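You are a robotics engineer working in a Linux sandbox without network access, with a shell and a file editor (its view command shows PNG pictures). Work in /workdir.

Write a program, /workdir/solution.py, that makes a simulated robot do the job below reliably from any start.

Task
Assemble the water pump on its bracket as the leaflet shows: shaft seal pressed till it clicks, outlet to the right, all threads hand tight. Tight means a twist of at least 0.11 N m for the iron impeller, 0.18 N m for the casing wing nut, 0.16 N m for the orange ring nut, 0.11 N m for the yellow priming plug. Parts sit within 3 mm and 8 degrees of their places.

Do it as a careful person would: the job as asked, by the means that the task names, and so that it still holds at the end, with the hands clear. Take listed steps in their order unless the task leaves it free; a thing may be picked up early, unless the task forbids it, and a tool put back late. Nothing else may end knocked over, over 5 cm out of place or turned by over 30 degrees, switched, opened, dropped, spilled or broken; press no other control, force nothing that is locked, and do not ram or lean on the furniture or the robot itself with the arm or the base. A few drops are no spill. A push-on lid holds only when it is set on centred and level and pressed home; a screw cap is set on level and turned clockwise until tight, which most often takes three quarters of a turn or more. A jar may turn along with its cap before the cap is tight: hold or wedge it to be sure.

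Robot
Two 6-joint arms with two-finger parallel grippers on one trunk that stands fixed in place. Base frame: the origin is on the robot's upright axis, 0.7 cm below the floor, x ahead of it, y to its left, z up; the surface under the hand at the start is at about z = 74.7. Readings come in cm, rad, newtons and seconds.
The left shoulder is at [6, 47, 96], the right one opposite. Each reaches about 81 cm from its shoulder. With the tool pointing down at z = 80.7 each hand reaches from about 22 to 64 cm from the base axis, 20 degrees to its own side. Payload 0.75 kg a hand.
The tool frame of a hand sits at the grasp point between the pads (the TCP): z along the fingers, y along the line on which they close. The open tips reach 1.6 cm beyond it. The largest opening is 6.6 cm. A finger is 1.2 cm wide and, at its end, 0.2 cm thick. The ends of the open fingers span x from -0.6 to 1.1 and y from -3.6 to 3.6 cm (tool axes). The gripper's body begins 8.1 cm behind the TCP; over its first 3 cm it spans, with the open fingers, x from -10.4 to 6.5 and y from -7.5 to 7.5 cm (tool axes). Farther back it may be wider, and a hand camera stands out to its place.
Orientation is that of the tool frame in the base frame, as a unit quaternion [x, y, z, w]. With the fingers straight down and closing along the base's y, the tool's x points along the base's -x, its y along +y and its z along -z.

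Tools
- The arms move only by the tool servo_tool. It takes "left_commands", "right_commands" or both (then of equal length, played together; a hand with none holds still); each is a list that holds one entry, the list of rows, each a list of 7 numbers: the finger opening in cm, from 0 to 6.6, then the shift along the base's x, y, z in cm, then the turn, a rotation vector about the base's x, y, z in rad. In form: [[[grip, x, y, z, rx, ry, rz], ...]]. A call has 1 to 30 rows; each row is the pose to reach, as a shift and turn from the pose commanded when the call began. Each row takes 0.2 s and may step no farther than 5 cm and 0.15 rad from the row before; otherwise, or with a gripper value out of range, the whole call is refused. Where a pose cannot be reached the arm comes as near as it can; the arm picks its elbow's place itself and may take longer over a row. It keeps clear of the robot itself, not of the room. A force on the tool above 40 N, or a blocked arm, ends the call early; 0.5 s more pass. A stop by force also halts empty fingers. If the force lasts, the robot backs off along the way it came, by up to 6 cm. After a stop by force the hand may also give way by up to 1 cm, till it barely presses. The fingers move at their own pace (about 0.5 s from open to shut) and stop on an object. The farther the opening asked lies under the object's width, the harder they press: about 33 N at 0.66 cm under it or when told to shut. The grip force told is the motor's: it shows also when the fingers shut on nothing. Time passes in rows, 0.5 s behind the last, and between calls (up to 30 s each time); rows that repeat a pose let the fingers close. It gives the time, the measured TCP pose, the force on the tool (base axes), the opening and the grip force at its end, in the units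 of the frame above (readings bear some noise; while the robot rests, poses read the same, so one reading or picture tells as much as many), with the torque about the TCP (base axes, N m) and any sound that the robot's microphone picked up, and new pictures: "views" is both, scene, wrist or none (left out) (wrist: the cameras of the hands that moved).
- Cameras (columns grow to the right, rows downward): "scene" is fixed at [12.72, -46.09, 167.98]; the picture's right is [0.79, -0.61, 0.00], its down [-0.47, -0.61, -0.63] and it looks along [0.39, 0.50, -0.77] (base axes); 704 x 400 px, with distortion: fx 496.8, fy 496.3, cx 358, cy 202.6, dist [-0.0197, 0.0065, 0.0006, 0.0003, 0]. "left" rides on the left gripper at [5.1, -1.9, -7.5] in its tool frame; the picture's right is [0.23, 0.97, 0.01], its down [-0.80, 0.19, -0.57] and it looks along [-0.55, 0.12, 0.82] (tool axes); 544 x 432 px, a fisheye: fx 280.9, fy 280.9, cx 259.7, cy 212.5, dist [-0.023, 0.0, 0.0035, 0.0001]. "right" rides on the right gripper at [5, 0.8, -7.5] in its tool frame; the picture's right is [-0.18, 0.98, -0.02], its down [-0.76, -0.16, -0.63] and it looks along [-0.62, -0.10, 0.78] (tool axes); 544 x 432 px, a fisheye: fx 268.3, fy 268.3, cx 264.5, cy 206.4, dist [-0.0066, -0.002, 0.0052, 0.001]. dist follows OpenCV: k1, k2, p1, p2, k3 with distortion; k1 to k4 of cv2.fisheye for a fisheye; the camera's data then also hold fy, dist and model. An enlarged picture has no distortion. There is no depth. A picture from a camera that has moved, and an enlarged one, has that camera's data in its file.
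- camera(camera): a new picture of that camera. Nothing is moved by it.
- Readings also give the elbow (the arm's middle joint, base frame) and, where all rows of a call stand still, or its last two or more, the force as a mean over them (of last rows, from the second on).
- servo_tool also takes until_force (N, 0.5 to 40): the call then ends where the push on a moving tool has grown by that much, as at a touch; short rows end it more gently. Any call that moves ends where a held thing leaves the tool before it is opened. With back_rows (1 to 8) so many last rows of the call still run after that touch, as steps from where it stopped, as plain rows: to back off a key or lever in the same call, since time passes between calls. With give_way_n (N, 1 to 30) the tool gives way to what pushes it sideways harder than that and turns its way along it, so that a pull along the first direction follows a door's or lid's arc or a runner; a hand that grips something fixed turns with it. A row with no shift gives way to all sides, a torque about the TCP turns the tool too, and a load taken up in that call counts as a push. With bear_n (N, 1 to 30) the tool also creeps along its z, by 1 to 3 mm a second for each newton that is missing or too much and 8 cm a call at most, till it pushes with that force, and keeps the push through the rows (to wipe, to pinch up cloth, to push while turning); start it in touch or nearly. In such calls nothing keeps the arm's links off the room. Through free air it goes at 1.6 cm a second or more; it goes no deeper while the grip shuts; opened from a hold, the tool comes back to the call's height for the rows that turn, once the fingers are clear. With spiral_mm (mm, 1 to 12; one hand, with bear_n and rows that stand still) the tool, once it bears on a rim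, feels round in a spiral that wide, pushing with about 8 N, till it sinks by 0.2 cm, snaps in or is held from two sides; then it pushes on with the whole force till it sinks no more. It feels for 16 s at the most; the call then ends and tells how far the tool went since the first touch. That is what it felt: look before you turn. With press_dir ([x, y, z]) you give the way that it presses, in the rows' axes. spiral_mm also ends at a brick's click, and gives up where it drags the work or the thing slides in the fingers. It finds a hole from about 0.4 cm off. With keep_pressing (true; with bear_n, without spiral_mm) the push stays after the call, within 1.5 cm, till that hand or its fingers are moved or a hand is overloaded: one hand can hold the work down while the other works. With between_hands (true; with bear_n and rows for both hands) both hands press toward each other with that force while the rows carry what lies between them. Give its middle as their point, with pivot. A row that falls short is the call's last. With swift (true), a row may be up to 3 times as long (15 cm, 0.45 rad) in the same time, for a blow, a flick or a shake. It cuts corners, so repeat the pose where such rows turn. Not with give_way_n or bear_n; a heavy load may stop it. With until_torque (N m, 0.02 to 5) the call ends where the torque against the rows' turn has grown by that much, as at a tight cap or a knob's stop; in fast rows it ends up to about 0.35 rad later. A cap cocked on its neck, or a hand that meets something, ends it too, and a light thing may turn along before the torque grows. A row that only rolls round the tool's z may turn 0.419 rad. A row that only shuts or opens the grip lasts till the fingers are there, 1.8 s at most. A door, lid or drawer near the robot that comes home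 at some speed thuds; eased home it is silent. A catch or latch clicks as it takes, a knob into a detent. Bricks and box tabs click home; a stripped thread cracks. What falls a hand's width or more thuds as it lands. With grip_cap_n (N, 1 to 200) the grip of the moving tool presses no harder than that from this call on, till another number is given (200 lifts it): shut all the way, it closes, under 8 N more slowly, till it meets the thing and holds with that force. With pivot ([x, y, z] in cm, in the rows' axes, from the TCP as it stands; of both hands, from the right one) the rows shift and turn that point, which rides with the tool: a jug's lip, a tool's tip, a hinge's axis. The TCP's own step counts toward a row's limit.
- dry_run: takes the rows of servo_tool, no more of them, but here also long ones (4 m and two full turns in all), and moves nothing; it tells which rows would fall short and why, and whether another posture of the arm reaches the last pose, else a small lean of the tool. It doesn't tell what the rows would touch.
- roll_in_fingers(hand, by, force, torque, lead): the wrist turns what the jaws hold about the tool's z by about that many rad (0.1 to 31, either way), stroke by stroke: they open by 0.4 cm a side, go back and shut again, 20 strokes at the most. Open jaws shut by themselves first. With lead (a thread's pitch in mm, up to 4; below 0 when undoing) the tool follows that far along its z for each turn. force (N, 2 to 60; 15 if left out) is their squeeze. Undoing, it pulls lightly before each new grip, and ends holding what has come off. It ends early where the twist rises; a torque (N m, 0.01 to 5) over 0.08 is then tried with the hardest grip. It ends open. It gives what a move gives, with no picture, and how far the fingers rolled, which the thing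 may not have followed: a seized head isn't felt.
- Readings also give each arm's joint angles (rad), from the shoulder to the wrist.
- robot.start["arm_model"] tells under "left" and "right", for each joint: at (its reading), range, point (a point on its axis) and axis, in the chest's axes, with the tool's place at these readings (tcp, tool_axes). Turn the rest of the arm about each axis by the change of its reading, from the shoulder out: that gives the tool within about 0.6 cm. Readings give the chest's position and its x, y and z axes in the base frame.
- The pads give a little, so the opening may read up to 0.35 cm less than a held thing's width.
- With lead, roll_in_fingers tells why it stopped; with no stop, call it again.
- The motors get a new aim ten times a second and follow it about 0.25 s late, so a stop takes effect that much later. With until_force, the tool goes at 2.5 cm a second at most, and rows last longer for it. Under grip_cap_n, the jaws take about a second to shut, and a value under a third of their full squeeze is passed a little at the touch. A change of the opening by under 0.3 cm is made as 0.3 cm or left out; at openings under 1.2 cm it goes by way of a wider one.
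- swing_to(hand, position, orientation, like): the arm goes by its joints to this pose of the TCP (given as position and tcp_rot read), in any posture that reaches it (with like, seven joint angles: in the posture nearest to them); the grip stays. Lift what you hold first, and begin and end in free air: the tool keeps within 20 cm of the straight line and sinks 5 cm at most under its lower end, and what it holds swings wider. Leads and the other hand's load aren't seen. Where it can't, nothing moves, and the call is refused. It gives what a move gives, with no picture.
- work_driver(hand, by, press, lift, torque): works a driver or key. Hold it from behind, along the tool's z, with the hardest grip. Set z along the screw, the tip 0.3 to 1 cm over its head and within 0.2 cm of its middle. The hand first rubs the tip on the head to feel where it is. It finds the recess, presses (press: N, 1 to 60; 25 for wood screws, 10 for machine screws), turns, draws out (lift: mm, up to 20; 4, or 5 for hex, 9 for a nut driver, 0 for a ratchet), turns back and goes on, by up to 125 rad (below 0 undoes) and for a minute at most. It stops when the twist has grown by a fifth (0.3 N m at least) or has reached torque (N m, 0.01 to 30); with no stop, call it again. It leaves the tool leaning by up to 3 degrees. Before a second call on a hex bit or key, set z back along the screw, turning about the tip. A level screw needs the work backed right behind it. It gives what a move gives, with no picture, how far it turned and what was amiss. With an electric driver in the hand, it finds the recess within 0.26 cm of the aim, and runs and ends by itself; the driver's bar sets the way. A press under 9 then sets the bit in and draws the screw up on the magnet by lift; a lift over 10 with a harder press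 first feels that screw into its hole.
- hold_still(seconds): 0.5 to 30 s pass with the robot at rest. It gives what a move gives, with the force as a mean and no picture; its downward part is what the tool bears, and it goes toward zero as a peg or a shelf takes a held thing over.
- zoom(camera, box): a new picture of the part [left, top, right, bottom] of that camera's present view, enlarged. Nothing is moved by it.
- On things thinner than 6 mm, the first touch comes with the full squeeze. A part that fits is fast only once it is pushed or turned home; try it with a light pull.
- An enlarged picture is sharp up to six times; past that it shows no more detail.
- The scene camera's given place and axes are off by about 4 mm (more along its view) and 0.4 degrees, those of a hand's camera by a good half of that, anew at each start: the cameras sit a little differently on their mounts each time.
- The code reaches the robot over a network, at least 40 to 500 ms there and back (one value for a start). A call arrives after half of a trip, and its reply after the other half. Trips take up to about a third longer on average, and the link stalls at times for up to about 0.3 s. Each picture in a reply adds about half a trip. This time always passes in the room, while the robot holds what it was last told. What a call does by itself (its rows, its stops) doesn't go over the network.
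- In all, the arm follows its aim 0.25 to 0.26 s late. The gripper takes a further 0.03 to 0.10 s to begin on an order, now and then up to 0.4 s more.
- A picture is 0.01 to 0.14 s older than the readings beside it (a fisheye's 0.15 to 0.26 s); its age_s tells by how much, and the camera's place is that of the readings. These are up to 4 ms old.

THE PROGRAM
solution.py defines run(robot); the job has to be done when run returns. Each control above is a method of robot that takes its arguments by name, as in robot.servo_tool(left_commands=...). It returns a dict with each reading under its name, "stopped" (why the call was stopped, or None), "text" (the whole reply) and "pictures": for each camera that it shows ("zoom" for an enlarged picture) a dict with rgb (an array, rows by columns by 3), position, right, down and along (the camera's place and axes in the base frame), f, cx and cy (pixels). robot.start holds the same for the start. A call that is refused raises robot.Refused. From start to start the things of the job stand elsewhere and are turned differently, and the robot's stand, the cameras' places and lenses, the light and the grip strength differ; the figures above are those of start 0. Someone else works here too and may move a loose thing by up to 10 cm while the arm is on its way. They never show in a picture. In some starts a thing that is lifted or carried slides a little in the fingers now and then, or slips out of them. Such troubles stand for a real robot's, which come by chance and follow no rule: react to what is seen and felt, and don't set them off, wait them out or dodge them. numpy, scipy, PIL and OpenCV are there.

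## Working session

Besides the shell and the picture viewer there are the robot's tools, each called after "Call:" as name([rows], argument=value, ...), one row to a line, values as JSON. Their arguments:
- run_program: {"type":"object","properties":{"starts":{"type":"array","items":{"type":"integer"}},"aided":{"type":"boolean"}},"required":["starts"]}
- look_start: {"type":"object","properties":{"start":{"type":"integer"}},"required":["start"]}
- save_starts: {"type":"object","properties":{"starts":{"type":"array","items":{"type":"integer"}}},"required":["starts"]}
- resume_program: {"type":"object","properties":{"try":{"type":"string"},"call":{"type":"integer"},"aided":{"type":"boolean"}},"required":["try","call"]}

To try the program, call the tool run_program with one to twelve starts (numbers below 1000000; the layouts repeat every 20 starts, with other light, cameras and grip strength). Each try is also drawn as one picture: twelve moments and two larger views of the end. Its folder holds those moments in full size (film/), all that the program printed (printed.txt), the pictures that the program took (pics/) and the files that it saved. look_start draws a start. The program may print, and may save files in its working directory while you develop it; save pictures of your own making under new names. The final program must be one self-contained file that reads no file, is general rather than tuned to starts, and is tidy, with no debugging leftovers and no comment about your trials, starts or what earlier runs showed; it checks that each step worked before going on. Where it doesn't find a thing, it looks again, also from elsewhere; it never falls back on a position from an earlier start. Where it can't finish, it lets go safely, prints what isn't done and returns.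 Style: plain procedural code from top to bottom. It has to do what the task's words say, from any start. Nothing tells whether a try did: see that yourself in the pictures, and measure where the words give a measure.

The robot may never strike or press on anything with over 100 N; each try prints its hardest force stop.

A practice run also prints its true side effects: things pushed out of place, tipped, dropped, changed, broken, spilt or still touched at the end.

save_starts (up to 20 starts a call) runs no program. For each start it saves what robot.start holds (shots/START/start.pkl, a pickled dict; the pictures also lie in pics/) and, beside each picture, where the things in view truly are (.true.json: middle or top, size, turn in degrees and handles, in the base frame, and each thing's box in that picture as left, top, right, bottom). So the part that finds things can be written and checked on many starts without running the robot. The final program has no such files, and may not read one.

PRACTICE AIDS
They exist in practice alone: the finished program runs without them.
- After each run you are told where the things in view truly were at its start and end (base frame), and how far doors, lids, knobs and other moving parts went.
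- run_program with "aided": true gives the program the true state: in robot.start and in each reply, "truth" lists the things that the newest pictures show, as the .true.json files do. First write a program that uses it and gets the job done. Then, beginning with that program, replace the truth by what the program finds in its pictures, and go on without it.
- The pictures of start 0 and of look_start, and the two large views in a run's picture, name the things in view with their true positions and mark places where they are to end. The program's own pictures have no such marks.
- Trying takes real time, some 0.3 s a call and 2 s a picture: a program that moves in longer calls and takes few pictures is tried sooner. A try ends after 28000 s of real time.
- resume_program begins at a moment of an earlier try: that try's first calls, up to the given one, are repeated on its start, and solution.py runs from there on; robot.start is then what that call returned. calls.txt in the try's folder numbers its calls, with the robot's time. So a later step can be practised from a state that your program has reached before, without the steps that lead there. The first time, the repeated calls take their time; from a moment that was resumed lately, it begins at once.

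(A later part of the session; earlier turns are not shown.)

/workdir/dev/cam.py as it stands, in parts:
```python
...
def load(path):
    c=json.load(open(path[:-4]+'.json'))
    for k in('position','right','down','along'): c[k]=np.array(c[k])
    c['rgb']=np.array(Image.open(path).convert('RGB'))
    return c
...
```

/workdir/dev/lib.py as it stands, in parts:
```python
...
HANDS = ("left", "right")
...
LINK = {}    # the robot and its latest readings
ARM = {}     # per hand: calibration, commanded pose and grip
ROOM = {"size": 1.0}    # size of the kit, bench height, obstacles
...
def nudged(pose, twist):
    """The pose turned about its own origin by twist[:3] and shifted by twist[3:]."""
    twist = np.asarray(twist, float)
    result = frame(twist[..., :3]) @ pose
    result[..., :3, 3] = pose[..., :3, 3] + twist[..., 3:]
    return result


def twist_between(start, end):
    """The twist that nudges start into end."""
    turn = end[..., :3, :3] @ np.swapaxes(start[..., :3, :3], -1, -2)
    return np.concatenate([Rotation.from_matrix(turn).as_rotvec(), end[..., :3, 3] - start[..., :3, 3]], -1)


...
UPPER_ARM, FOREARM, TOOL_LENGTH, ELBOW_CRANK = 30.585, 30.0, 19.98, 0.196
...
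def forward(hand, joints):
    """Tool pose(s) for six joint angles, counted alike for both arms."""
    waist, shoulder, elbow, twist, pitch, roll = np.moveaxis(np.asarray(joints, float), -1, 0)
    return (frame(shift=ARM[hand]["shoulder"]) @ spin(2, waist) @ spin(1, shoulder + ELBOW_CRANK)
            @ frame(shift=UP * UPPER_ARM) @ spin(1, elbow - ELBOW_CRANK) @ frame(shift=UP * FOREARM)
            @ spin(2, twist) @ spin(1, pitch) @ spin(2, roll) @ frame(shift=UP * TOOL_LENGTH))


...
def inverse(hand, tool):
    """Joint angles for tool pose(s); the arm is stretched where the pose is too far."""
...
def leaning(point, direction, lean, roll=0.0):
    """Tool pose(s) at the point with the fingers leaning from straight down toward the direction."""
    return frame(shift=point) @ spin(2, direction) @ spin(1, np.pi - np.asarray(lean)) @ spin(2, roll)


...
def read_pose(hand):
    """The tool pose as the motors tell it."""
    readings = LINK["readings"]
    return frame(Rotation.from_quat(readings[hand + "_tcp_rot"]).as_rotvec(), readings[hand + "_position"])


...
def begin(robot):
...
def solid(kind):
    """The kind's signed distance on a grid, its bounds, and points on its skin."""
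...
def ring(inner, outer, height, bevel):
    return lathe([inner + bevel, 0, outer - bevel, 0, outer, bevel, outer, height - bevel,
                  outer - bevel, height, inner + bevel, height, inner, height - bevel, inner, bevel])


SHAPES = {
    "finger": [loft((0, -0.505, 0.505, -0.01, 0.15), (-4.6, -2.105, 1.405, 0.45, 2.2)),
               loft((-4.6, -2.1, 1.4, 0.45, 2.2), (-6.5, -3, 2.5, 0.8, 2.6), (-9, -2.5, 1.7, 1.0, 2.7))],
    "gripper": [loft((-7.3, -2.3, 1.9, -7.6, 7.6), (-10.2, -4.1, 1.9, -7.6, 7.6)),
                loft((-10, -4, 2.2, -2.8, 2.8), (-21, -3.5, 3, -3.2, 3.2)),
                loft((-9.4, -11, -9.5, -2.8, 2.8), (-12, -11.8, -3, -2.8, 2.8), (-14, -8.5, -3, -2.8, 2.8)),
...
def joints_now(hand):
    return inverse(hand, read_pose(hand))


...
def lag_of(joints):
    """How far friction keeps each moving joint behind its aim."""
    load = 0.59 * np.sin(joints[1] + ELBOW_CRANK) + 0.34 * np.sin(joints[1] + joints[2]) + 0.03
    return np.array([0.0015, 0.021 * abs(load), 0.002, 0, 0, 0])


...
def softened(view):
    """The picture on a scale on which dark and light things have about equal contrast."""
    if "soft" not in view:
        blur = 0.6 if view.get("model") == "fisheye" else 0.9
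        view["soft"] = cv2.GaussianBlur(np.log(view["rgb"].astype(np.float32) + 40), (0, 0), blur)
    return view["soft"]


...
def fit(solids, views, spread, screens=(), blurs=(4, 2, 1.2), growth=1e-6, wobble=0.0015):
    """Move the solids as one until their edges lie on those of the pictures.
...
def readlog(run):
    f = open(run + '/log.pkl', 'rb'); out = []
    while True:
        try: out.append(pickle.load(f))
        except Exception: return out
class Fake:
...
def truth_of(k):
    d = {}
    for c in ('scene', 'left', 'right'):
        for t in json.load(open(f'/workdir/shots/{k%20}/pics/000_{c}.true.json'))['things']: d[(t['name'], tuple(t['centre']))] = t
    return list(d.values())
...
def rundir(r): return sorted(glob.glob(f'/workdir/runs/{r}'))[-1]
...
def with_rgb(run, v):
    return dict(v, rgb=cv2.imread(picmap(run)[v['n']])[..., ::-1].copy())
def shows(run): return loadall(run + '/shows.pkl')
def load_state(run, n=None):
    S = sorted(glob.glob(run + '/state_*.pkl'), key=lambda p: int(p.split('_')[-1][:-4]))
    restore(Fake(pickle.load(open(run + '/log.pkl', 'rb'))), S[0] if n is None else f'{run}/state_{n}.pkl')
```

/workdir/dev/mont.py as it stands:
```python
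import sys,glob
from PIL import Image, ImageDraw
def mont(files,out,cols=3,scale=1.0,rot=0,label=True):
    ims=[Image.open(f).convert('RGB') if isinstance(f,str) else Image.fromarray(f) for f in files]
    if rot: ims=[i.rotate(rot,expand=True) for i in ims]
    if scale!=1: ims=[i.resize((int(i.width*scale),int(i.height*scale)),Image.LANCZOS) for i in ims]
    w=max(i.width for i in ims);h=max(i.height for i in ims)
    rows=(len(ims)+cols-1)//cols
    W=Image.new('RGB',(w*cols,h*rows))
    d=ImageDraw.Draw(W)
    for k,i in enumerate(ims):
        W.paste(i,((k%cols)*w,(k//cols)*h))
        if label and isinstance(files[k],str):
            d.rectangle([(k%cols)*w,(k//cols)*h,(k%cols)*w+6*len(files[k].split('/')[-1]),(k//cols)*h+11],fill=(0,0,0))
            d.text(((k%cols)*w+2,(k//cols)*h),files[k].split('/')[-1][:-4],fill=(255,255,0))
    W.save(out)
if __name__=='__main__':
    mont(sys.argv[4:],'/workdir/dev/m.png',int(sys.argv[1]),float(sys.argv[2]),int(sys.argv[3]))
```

```bash
cd /workdir/dev; cat > t.py <<'EOF'
from lib import *
L=readlog('/workdir/runs/017_start0')
load_state('/workdir/runs/015_start0',373)
aim=ARM['left']['aim']
for n,name,a,r in L[1:]:
    if name=='servo_tool':
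        LINK['readings']=r; row=np.array(a['left_commands'][0][-1]); aim=nudged(aim,np.r_[row[4:],row[1:4]])
        if n<404: print(n, len(a['left_commands'][0]), row[0], (joints_now('left')).round(2), 'meas-aim', ((joints_now('left')-inverse('left',aim))*1000).round(0), (twist_between(aim,read_pose('left'))*[57,57,57,10,10,10]).round(1), r['left_contact_force'])
EOF
python3 t.py
```

```text
374 6 0.0 [-0.75  1.01  0.72 -0.21  1.24  0.74] meas-aim [  5. -10. -22. -18.  25.  10.] [-1.1  0.3 -0.4  1.  -2.  13.2] [-17.9, 17.2, 3.1]
375 2 3.0 [-0.75  1.01  0.72 -0.2   1.24  0.74] meas-aim [  5.  -9. -24. -16.  29.  11.] [-0.9  0.3 -0.5  1.2 -1.4 13.1] [-4.9, 3.9, -0.4]
376 15 3.0 [-0.93  1.03  0.7   0.4   1.27 -1.15] meas-aim [ -8.  12. -54.  28.  46.  12.] [ 1.4 -1.3 -0.4  2.8 -1.8 11. ] [-11.8, 17.7, 0.8]
378 1 3.0 [-0.93  1.03  0.7   0.39  1.27 -1.17] meas-aim [-14.  12. -58.  36.  45.   8.] [ 1.3 -1.8 -0.7  2.  -4.5 12.7] [0.8, -2.3, 3.1]
379 1 3.0 [-0.92  1.03  0.7   0.37  1.28 -1.17] meas-aim [-16.  15. -62.  37.  48.  -2.] [ 1.2 -1.9 -0.2  1.5 -5.2 12.4] [-4.4, 6.4, 1.0]
380 2 0.0 [-0.92  1.03  0.7   0.38  1.28 -1.17] meas-aim [-16.  15. -62.  38.  50.  -2.] [ 1.3 -1.9 -0.2  1.5 -4.8 12.4] [2.1, -4.2, 2.2]
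381 21 0.0 [-0.68  1.05  0.67 -0.4   1.31  1.17] meas-aim [ 11.  15. -63. -30.  50.   5.] [-1.5  1.  -0.4  3.4 -2.4 12.2] [-16.4, 12.9, 1.9]
382 2 3.0 [-0.68  1.05  0.66 -0.4   1.31  1.17] meas-aim [ 10.  16. -67. -29.  55.   4.] [-1.5  1.  -0.5  2.8 -2.8 13.2] [-8.7, 6.9, -0.2]
383 17 3.0 [-0.91  0.98  0.8   0.37  1.19 -1.07] meas-aim [ -8.   5. -41.  29.  36.   6.] [ 1.1 -1.5 -0.4  3.2 -1.9 11.4] [-10.7, 15.8, 1.4]
385 1 3.0 [-0.91  0.98  0.79  0.37  1.19 -1.08] meas-aim [-11.   5. -47.  32.  37.   4.] [ 0.9 -1.8 -0.5  3.1 -4.3 13.4] [-5.7, 6.7, 2.5]
386 1 3.0 [-0.91  0.99  0.8   0.36  1.19 -1.08] meas-aim [-14.  10. -46.  32.  33.  -1.] [ 0.9 -1.7 -0.5  1.6 -5.4 10. ] [4.8, -6.8, 2.4]
387 1 3.0 [-0.91  0.99  0.78  0.36  1.2  -1.08] meas-aim [-12.  11. -45.  28.  36.   3.] [ 1.1 -1.3 -0.5  1.2 -4.1  8.8] [-12.2, 15.2, 0.2]
388 2 0.0 [-0.91  0.99  0.78  0.36  1.2  -1.08] meas-aim [-12.  11. -50.  26.  39.   5.] [ 1.  -1.4 -0.5  1.5 -4.6 10.3] [-10.6, 13.6, -0.1]
389 20 0.0 [-0.69  1.06  0.65 -0.4   1.32  1.17] meas-aim [  8.  11. -62. -29.  44.   4.] [-1.8  0.6 -0.4  3.4 -4.2 14.4] [-15.5, 12.3, 1.6]
390 2 3.0 [-0.69  1.05  0.66 -0.4   1.31  1.17] meas-aim [  8.   6. -53. -28.  37.   6.] [-1.8  0.4 -0.4  3.4 -3.9 14.3] [2.5, -1.8, 0.2]
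391 17 3.0 [-0.91  0.98  0.8   0.36  1.19 -1.08] meas-aim [ -7.   5. -40.  28.  38.   4.] [ 1.2 -1.3 -0.2  3.3 -1.1 10.7] [-12.1, 16.8, 0.8]
393 1 3.0 [-0.91  0.98  0.8   0.36  1.19 -1.08] meas-aim [ -9.   6. -45.  33.  44.   2.] [ 1.4 -1.5 -0.2  3.2 -1.3 11.8] [-6.2, 8.0, 2.3]
394 2 0.0 [-0.91  0.98  0.8   0.36  1.19 -1.08] meas-aim [ -8.   6. -45.  34.  41.  -1.] [ 1.3 -1.6 -0.1  3.7 -1.5 11.8] [6.5, -9.4, 6.3]
395 20 0.0 [-0.68  1.07  0.63 -0.4   1.33  1.16] meas-aim [  9.  17. -73. -25.  53.   2.] [-1.5  0.7 -0.4  4.1 -3.1 13.6] [-16.6, 15.5, 2.2]
396 2 3.0 [-0.68  1.07  0.63 -0.4   1.33  1.16] meas-aim [  9.  19. -77. -22.  56.   1.] [-1.3  0.6 -0.5  4.2 -2.8 13.4] [3.8, -3.2, 0.1]
397 17 3.0 [-0.91  0.97  0.82  0.36  1.17 -1.07] meas-aim [ -6.  -2. -27.  27.  23.   6.] [ 0.8 -1.5 -0.6  3.3 -1.7 11.1] [-11.6, 16.0, 1.9]
399 2 0.0 [-0.91  0.97  0.82  0.36  1.17 -1.07] meas-aim [ -6.  -0. -32.  25.  29.   6.] [ 0.9 -1.4 -0.4  3.3 -1.5 11.2] [-11.5, 15.6, 0.6]
400 20 0.0 [-0.69  1.06  0.64 -0.4   1.33  1.16] meas-aim [  9.  14. -71. -26.  53.  -1.] [-1.5  0.7 -0.3  3.8 -3.2 15.2] [-16.5, 14.2, 5.0]
401 2 3.0 [-0.69  1.06  0.64 -0.39  1.33  1.16] meas-aim [  9.  13. -73. -23.  57.  -1.] [-1.4  0.7 -0.4  3.9 -2.7 15.9] [7.9, -4.8, 0.8]
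402 17 3.0 [-0.91  0.98  0.81  0.36  1.18 -1.09] meas-aim [ -8.   2. -32.  30.  28.   1.] [ 0.9 -1.5 -0.4  2.7 -2.1 10.5] [-7.3, 11.0, 1.6]
```

```bash
cd /workdir/dev; cat > t.py <<'EOF'
from lib import *
from scipy.optimize import least_squares
np.set_printoptions(precision=1)
L=readlog('/workdir/runs/015_start0'); L2=readlog('/workdir/runs/017_start0')
def grav(hand,j):
    # potential energy slopes for three point masses: elbow, wrist, hand
    def h(j):
        T=forward(hand,j); w=T[2,3]-TOOL_LENGTH*T[2,2]
        return np.array([UPPER_ARM*np.cos(j[1]+ELBOW_CRANK), w, T[2,2]*10, T[2,0]*10])
    return -np.array([(h(j+1e-4*e)-h(j))/1e-4 for e in np.eye(6)])/30
for hand in HANDS:
    begin(Fake(L[0])); a0=ARM[hand]['aim']; D=[]; last=joints_now(hand)
    for n,name,a,r in L[1:]+L2[1:]:
        LINK['readings']=r if 'left_position' in r else LINK['readings']
        if name=='servo_tool' and hand+'_commands' in a:
            if r['stopped']: break
            rows=np.array(a[hand+'_commands'][0]); D.append([n,np.c_[rows[:,4:],rows[:,1:4]],joints_now(hand),len(rows)>3 and (rows[-1,0]>0 or n<370)])
    def res(p,full=False):
        aim=nudged(a0,p[:6]*[1e-3,1e-3,1e-3,.1,.1,.1]); out=[]; j=inverse(hand,aim); play=np.zeros(6)
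        for n,rows,meas,use in D:
            A=nudged(aim,rows); aim=A[-1]; J=inverse(hand,A); g=grav(hand,J[-1])
            lag=abs(p[6:12])*1e-3*np.array([1,lag_of(J[-1])[1]/.021,1,1,1,1])
            for q in J: play=np.clip(play+q-j,-lag,lag); j=q
            sag=np.array([0,g[1,:3]@p[12:15],g[2,1:3]@p[15:17],g[3,2]*p[17],g[4,2]*p[18],g[5,3]*p[19]])*1e-3
            if use: out.append((meas-(j-play+sag))*1000)
        return np.array(out) if full else np.r_[np.ravel(out),p*0.01]
    s=least_squares(res,np.r_[np.zeros(6),2,20,2,1,1,1,np.zeros(8)],loss='soft_l1',f_scale=3,max_nfev=15)
    print(hand,'init',s.x[:6],'lag',s.x[6:12],'sag',s.x[12:],'rms',res(s.x,True).std(0), len(res(s.x,True)))
    print('  init cmd', nudged(a0,s.x[:6]*[1e-3,1e-3,1e-3,.1,.1,.1])[:3,3], Rotation.from_matrix(nudged(a0,s.x[:6]*1e-3)[:3,:3]).as_quat()*1000, (inverse(hand,a0)-inverse(hand,nudged(a0,s.x[:6]*[1e-3,1e-3,1e-3,.1,.1,.1])))*1000, grav(hand,inverse(hand,a0))[1:3].round(2).tolist())
for k in range(0,20,3):
    S=pickle.load(open(f'/workdir/shots/{k}/start.pkl','rb')); print(S['left_tcp_rot'],S['right_tcp_rot'],S['left_position'],S['right_position'])
EOF
python3 t.py
```

```text
left init [-17.   -5.8  -3.7   0.3  -0.6   6.1] lag [ 2.3 17.3  6.   5.6  2.3  3.8] sag [ 7.4  9.5  0.6  8.5  1.1  3.  -0.4 -0.3] rms [ 2.8  7.4 12.   5.7  7.4  6. ] 62
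  init cmd [ 32.7  13.5 104.4] [   2.9 1000.    -1.5   -1.1] [-2.6  9.7  6.6  6.   0.6 -6.2] [[0.44, 1.44, -0.01, -0.21], [-0.0, 1.0, -0.01, -0.21]]
right init [ 17.4 -11.1  -1.   -0.    0.4   8.7] lag [ 1.4 25.2  7.9  1.9  2.6  2.9] sag [  1.2  15.6 -44.9   6.3 -20.8  19.6  11.1  14.9] rms [ 2.5 14.2  8.7  3.1  4.   4.3] 46
  init cmd [ 33.8 -10.  100.4] [  -2.5 1000.     2.7    1.6] [ 0.1 16.4  3.8 -1.6  0.4 -0.8] [[0.55, 1.55, -0.0, -0.2], [-0.0, 1.0, -0.0, -0.2]]
[0.001, 1.0, 0.007, -0.004] [-0.003, 1.0, -0.006, -0.004] [32.63, 13.52, 103.77] [33.77, -10.08, 99.53]
[0.003, 1.0, 0.008, -0.004] [-0.001, 1.0, -0.003, -0.006] [28.73, 1.97, 106.28] [44.56, -39.09, 105.98]
[0.002, 1.0, 0.008, -0.004] [-0.002, 1.0, -0.005, -0.005] [34.23, 8.33, 102.48] [30.47, -17.74, 107.1]
[0.001, 1.0, 0.008, -0.004] [-0.002, 1.0, -0.007, -0.003] [26.45, 11.76, 107.57] [26.52, -11.48, 107.26]
[0.002, 1.0, 0.005, -0.006] [-0.002, 1.0, -0.005, -0.006] [32.34, 14.08, 101.23] [36.25, -20.61, 101.37]
[0.001, 1.0, 0.005, -0.006] [-0.004, 1.0, -0.009, -0.004] [35.16, 22.51, 103.53] [27.94, -6.99, 107.03]
[0.003, 1.0, 0.008, -0.004] [-0.001, 1.0, -0.005, -0.005] [34.56, 6.81, 102.47] [38.6, -21.76, 103.34]
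```

```bash
cd /workdir/dev; cat > t.py <<'EOF'
from lib import *
np.set_printoptions(precision=1)
L=readlog('/workdir/runs/015_start0'); L2=readlog('/workdir/runs/017_start0')
ims=[]
for hand in HANDS:
    begin(Fake(L[0])); a0=ARM[hand]['aim']; j=inverse(hand,a0); tilt=j[1]+j[2]+j[4]-np.pi
    aim=leaning(forward(hand,j-[0,tilt*.8,tilt*.2,0,0,0])[:3,3],0.,0.); j=inverse(hand,aim); play=np.zeros(6); D=[]
    for n,name,a,r in L[1:]+L2[1:]:
        LINK['readings']=r if 'left_position' in r else LINK['readings']
        if name=='servo_tool' and hand+'_commands' in a:
            if r['stopped']: break
            rows=np.array(a[hand+'_commands'][0]); A=nudged(aim,np.c_[rows[:,4:],rows[:,1:4]]); aim=A[-1]
            for q in inverse(hand,A): play=np.clip(play+q-j,-0.02,.02); j=q
            if len(rows)>3 and rows[-1,0]>0 and n<420: D.append([n,lag_of(j)[1]/.021,np.sin(j[1]+j[2]),*(play/.02),*((joints_now(hand)-j)*1000),*(twist_between(aim,read_pose(hand))[:3]@np.array([-np.sin(j[0]),np.cos(j[0]),0])*1000,),*j])
    D=np.array(D)
    def sc(x,y,c,t):
        im=np.full((300,400,3),255,np.uint8); lo,hi=np.array([x.min(),y.min()]),np.array([x.max(),y.max()])
        for a,b,d in zip(x,y,c): cv2.circle(im,tuple(map(int,(np.array([a,b])-lo)/(hi-lo)*[380,-260]+[10,285])),3,(int(127+127*d),60,int(127-127*d)),-1)
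        cv2.putText(im,f'{t} x {lo[0]:.2f}..{hi[0]:.2f} y {lo[1]:.0f}..{hi[1]:.0f}',(5,14),0,.45,(0,0,0)); return im
    ims+=[sc(D[:,1],D[:,10],D[:,4],'shoulder'),sc(D[:,18],D[:,11],D[:,5],'elbow v elbow'),sc(D[:,20],D[:,13],D[:,7],'pitch'),sc(D[:,1],D[:,15],D[:,4],'sum')]
mont(ims,'m.png',4)
EOF
python3 t.py
```

```text
(no output)
```

View /workdir/dev/m.png

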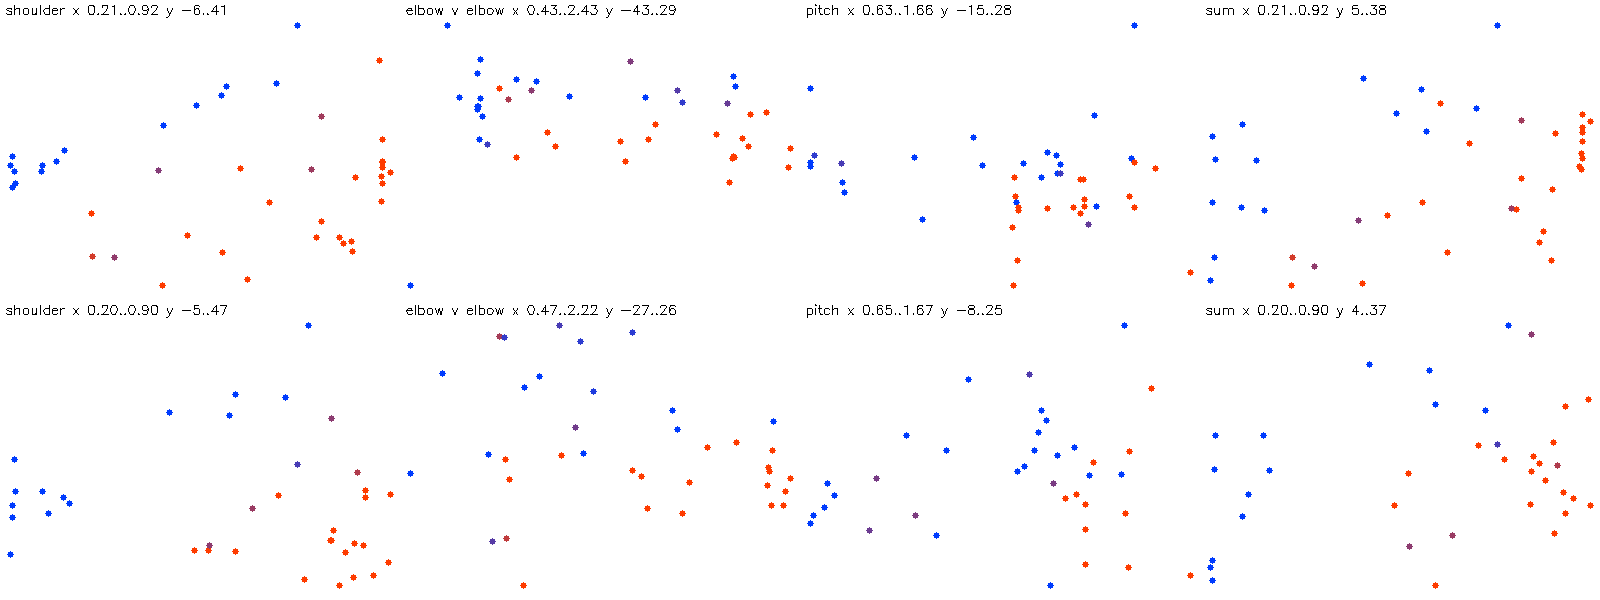

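```bash
cd /workdir/dev; cat > t.py <<'EOF'
from lib import *
L=readlog('/workdir/runs/017_start0')
load_state('/workdir/runs/015_start0',373); out=[]
for (n,name,a,r),(n2,name2,a2,r2) in zip(L[1:],L[2:]):
    if name==name2=='servo_tool' and a['left_commands'][0][-1][0]==0 and a2['left_commands'][0][-1][0]>0:
        LINK['readings']=r; p=read_pose('left'); j=joints_now('left'); LINK['readings']=r2
        dM=np.subtract(r['left_moment'],r2['left_moment'])
        out.append([dM[2], -dM@p[:3,2], -10*twist_between(p,read_pose('left'))[2], 10*(joints_now('left')-j)[5], r2['left_moment'][2]])
print(np.array(out).T)
EOF
python3 t.py
```

```text
[[ 0.08  0.07  0.1   0.11  0.18  0.02  0.1   0.04  0.13  0.14  0.02  0.12  0.04  0.05  0.06  0.18  0.22  0.35  0.24  0.25  0.26  0.25  0.24]
 [-0.05 -0.06 -0.12 -0.14 -0.07 -0.1  -0.13 -0.11 -0.05 -0.09 -0.13 -0.11 -0.19 -0.06 -0.02  0.09  0.12  0.14  0.16  0.18  0.17  0.17  0.2 ]
 [ 0.02  0.02 -0.01  0.01  0.02  0.01  0.06  0.03  0.03  0.06  0.04  0.05  0.05  0.05  0.03  0.19  0.23  0.28  0.18  0.21  0.24  0.26  0.22]
 [ 0.01 -0.02  0.02 -0.01 -0.   -0.02  0.02 -0.02  0.03  0.03 -0.    0.02  0.04  0.    0.02  0.21  0.18  0.32  0.19  0.18  0.21  0.24  0.2 ]
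 [-0.03  0.05  0.    0.01 -0.09  0.06 -0.01  0.03 -0.02 -0.02  0.06 -0.02  0.04  0.05  0.06  0.15  0.14 -0.03  0.1   0.11  0.08  0.1   0.11]]
```

```bash
cd /workdir/dev; python3 sh.py 015_start0 "neck,gasket" 450 4; python3 - <<'EOF'
from lib import *
for k in (0,1,2,3,5):
    print([(t['name'][:8],t['size'],t.get('foot_top_z')) for t in truth_of(k) if any(w in t['name'] for w in ('neck','gasket','diffuser'))])
EOF
ls ../runs/007_start0; ls ../runs
```

```text
5
calls.txt
film
film.png
pics
pics.pkl
printed.txt
solution.py
002_start0
003_start0
005_start0
006_start0
007_start0
008_start0
008_start1
008_start10
008_start12
009_start0
009_start12
010_start0
010_start101
010_start102
010_start103
010_start106
010_start108
010_start111
010_start113
010_start115
010_start116
010_start118
010_start119
011_start0
012_start0
012_start1
012_start2
013_start0
013_start20
014_start0
014_start103
015_start0
016_start0
017_start0Traceback (most recent call last):
  File "<stdin>", line 3, in <module>
KeyError: 'size'
```

View /workdir/dev/m.png

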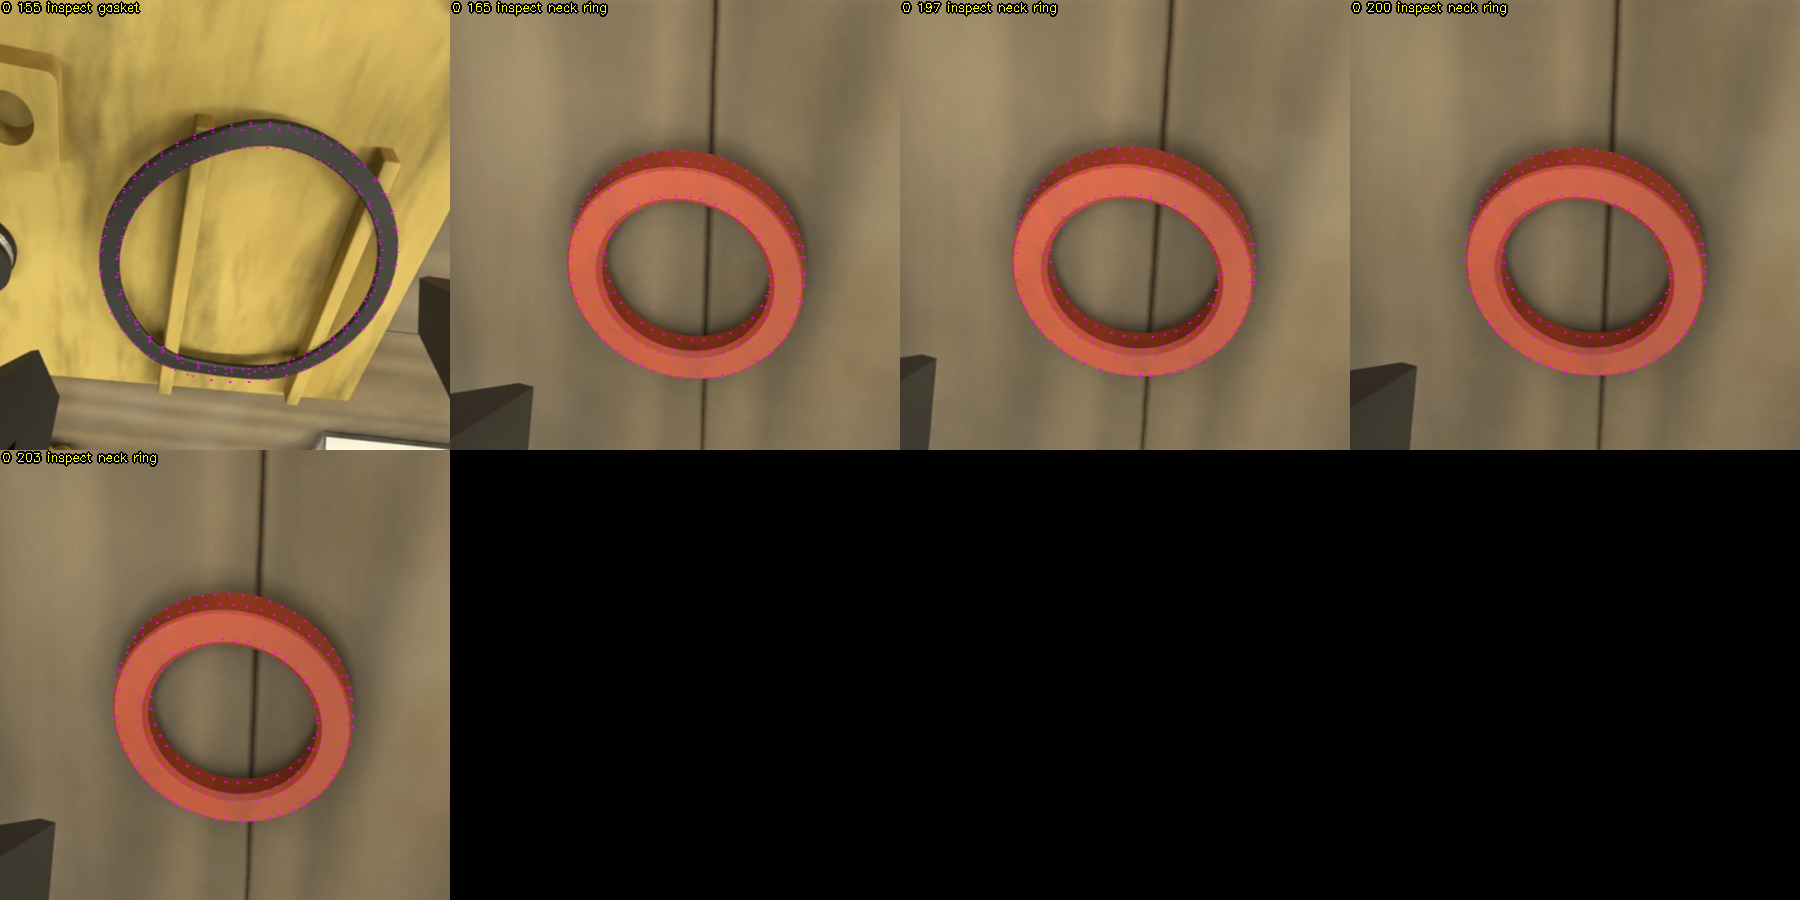

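```bash
cd /workdir/dev; cat >> offline.py <<'EOF'
def tune(kind, make, x0, items, steps=(0.08, 0.04, 0.02), spread=(.02, .02, .02, .1, .1, .02)):
    """items: (view, pose, screens, size). coordinate search on the shape's numbers"""
    def score(x):
        SHAPES[kind] = make(*x); solid.cache_clear(); s = []
        for v, p, scr, ROOM['size'] in items: s.append(fit([(kind, p)], [dict(v, grippers={})], spread, scr, (4, 2, 1.5))[1])
        return np.mean(s)
    for v, *_ in items: softened(v)
    x = np.array(x0, float); best = score(x); print('from', best)
    for st in steps:
        for _ in range(2):
            for i in range(len(x)):
                for sg in (1, -1):
                    y = x.copy(); y[i] += sg * st; s = score(y)
                    if s > best: x, best = y, s; break
    print(kind, x.round(3).tolist(), best); return x
EOF
cat > t.py <<'EOF'
from lib import *
run=rundir('015_start0'); load_state(run)
print([(t['name'][:8],t.get('size'),t.get('foot_top_z')) for k in (0,1,2) for t in truth_of(k) if any(w in t['name'] for w in ('neck','gasket'))], ROOM['size'], ROOM['bench'])
print([t for t in truth_of(0) if 'neck' in t['name']])
S=shows(run)
I=[(with_rgb(run,v),s[0][1],[],z) for t,v,s,_,z in S if s[0][0]=='neck ring'][:2]
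for v,p,_,_ in I:
    e=v['pose'][:3,3]; p[:3,3]=e+(p[:3,3]-e)*(ROOM['bench']+.1-e[2])/(p[2,3]-e[2])
tune('neck ring',lambda a,b,h,v:[ring(a,b,h,v)],[1.58,2.2,.62,.08],I)
I=[(with_rgb(run,v),s[0][1],[],z) for t,v,s,_,z in S if s[0][0]=='gasket']
tune('gasket',lambda a,b,h:[ring(a,b,h,.05)],[4.6,5.2,.3],I)
EOF
python3 t.py; grep inspect ../runs/015_start0/out.txt | cut -c1-100
```

```text
[('red neck', None, None), ('large ca', [10.2, 10.2, 0.3], [76.2, 77.0]), ('red neck', None, None), ('large ca', [10.4, 10.4, 0.3], [75.4, 76.1]), ('red neck', None, None), ('large ca', [10.3, 10.3, 0.3], [75.1, 75.8])] 0.9773329083605301 74.83976393518529
[{'name': 'red neck ring', 'centre': [24.3, 22.1, 75.0], 'corners': [[22.4, 21.4, 74.7], [25.2, 20.3, 74.7], [26.3, 22.6, 74.7], [23.6, 24.1, 74.7]], 'top_z': 75.2, 'box': [439, -43, 490, 9]}]
[148 c34] inspect casing [58.14 24.    0.18] tilt 0.28 0.09
[151 c36] inspect diffuser [33.14 10.85  0.21] tilt 0.38 0.16
[155 c38] inspect gasket [ 60.53 -16.19   1.89] tilt 0.20 -0.05
[159 c40] inspect impeller [42.99 22.68  0.18] tilt 0.45 0.07
[162 c41] inspect ring nut [40.04 36.83  0.21] tilt 0.95 0.09
[165 c42] inspect neck ring [24.9  22.67  0.68] tilt 1.87 -0.09
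[168 c46] inspect hose tail [55.55 40.73  0.27] tilt 0.13 0.12
[172 c48] inspect valve [ 67.75 -35.62  -0.01] tilt 0.15 0.12
[175 c50] inspect washer [ 47.11 -20.13   1.19] tilt 0.14 0.09
[178 c51] inspect seal [ 62.68 -25.09   0.97] tilt 0.96 0.06
[181 c56] inspect plug [ 74.02 -22.11   0.97] tilt 89.80 0.25
[184 c57] inspect shim [ 50.75 -13.     1.7 ] tilt 0.33 0.11
[187 c58] inspect wing nut 1 [36.74 -5.79  0.06] tilt 0.57 0.19
[190 c60] inspect wing nut 2 [ 38.26 -14.87   0.1 ] tilt 0.37 0.18
[193 c61] inspect wing nut 3 [38.72 -0.83  0.04] tilt 0.45 0.20
[197 c62] inspect neck ring [24.87 22.69  0.65] tilt 1.58 -0.09
[200 c63] inspect neck ring [24.89 22.69  0.68] tilt 1.66 -0.10
[203 c65] inspect neck ring [24.88 22.69  0.69] tilt 1.68 -0.10Traceback (most recent call last):
  File "/workdir/dev/t.py", line 9, in <module>
    tune('neck ring',lambda a,b,h,v:[ring(a,b,h,v)],[1.58,2.2,.62,.08],I)
    ^^^^
NameError: name 'tune' is not defined. Did you mean: 'tone'?
```

```bash
cd /workdir/dev; ./b e7; python3 t.py | tail -4
```

```text
from 0.5858544111573343
neck ring [1.6, 2.24, 0.66, 0.06] 0.7145045820387033
from 0.6070490254855113
gasket [4.52, 5.24, 0.16] 0.7034031557107087/workdir/dev/lib.py:288: RuntimeWarning: invalid value encountered in divide
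  share = np.clip((u * dx + v * dz) / (dx * dx + dz * dz), 0, 1)
```

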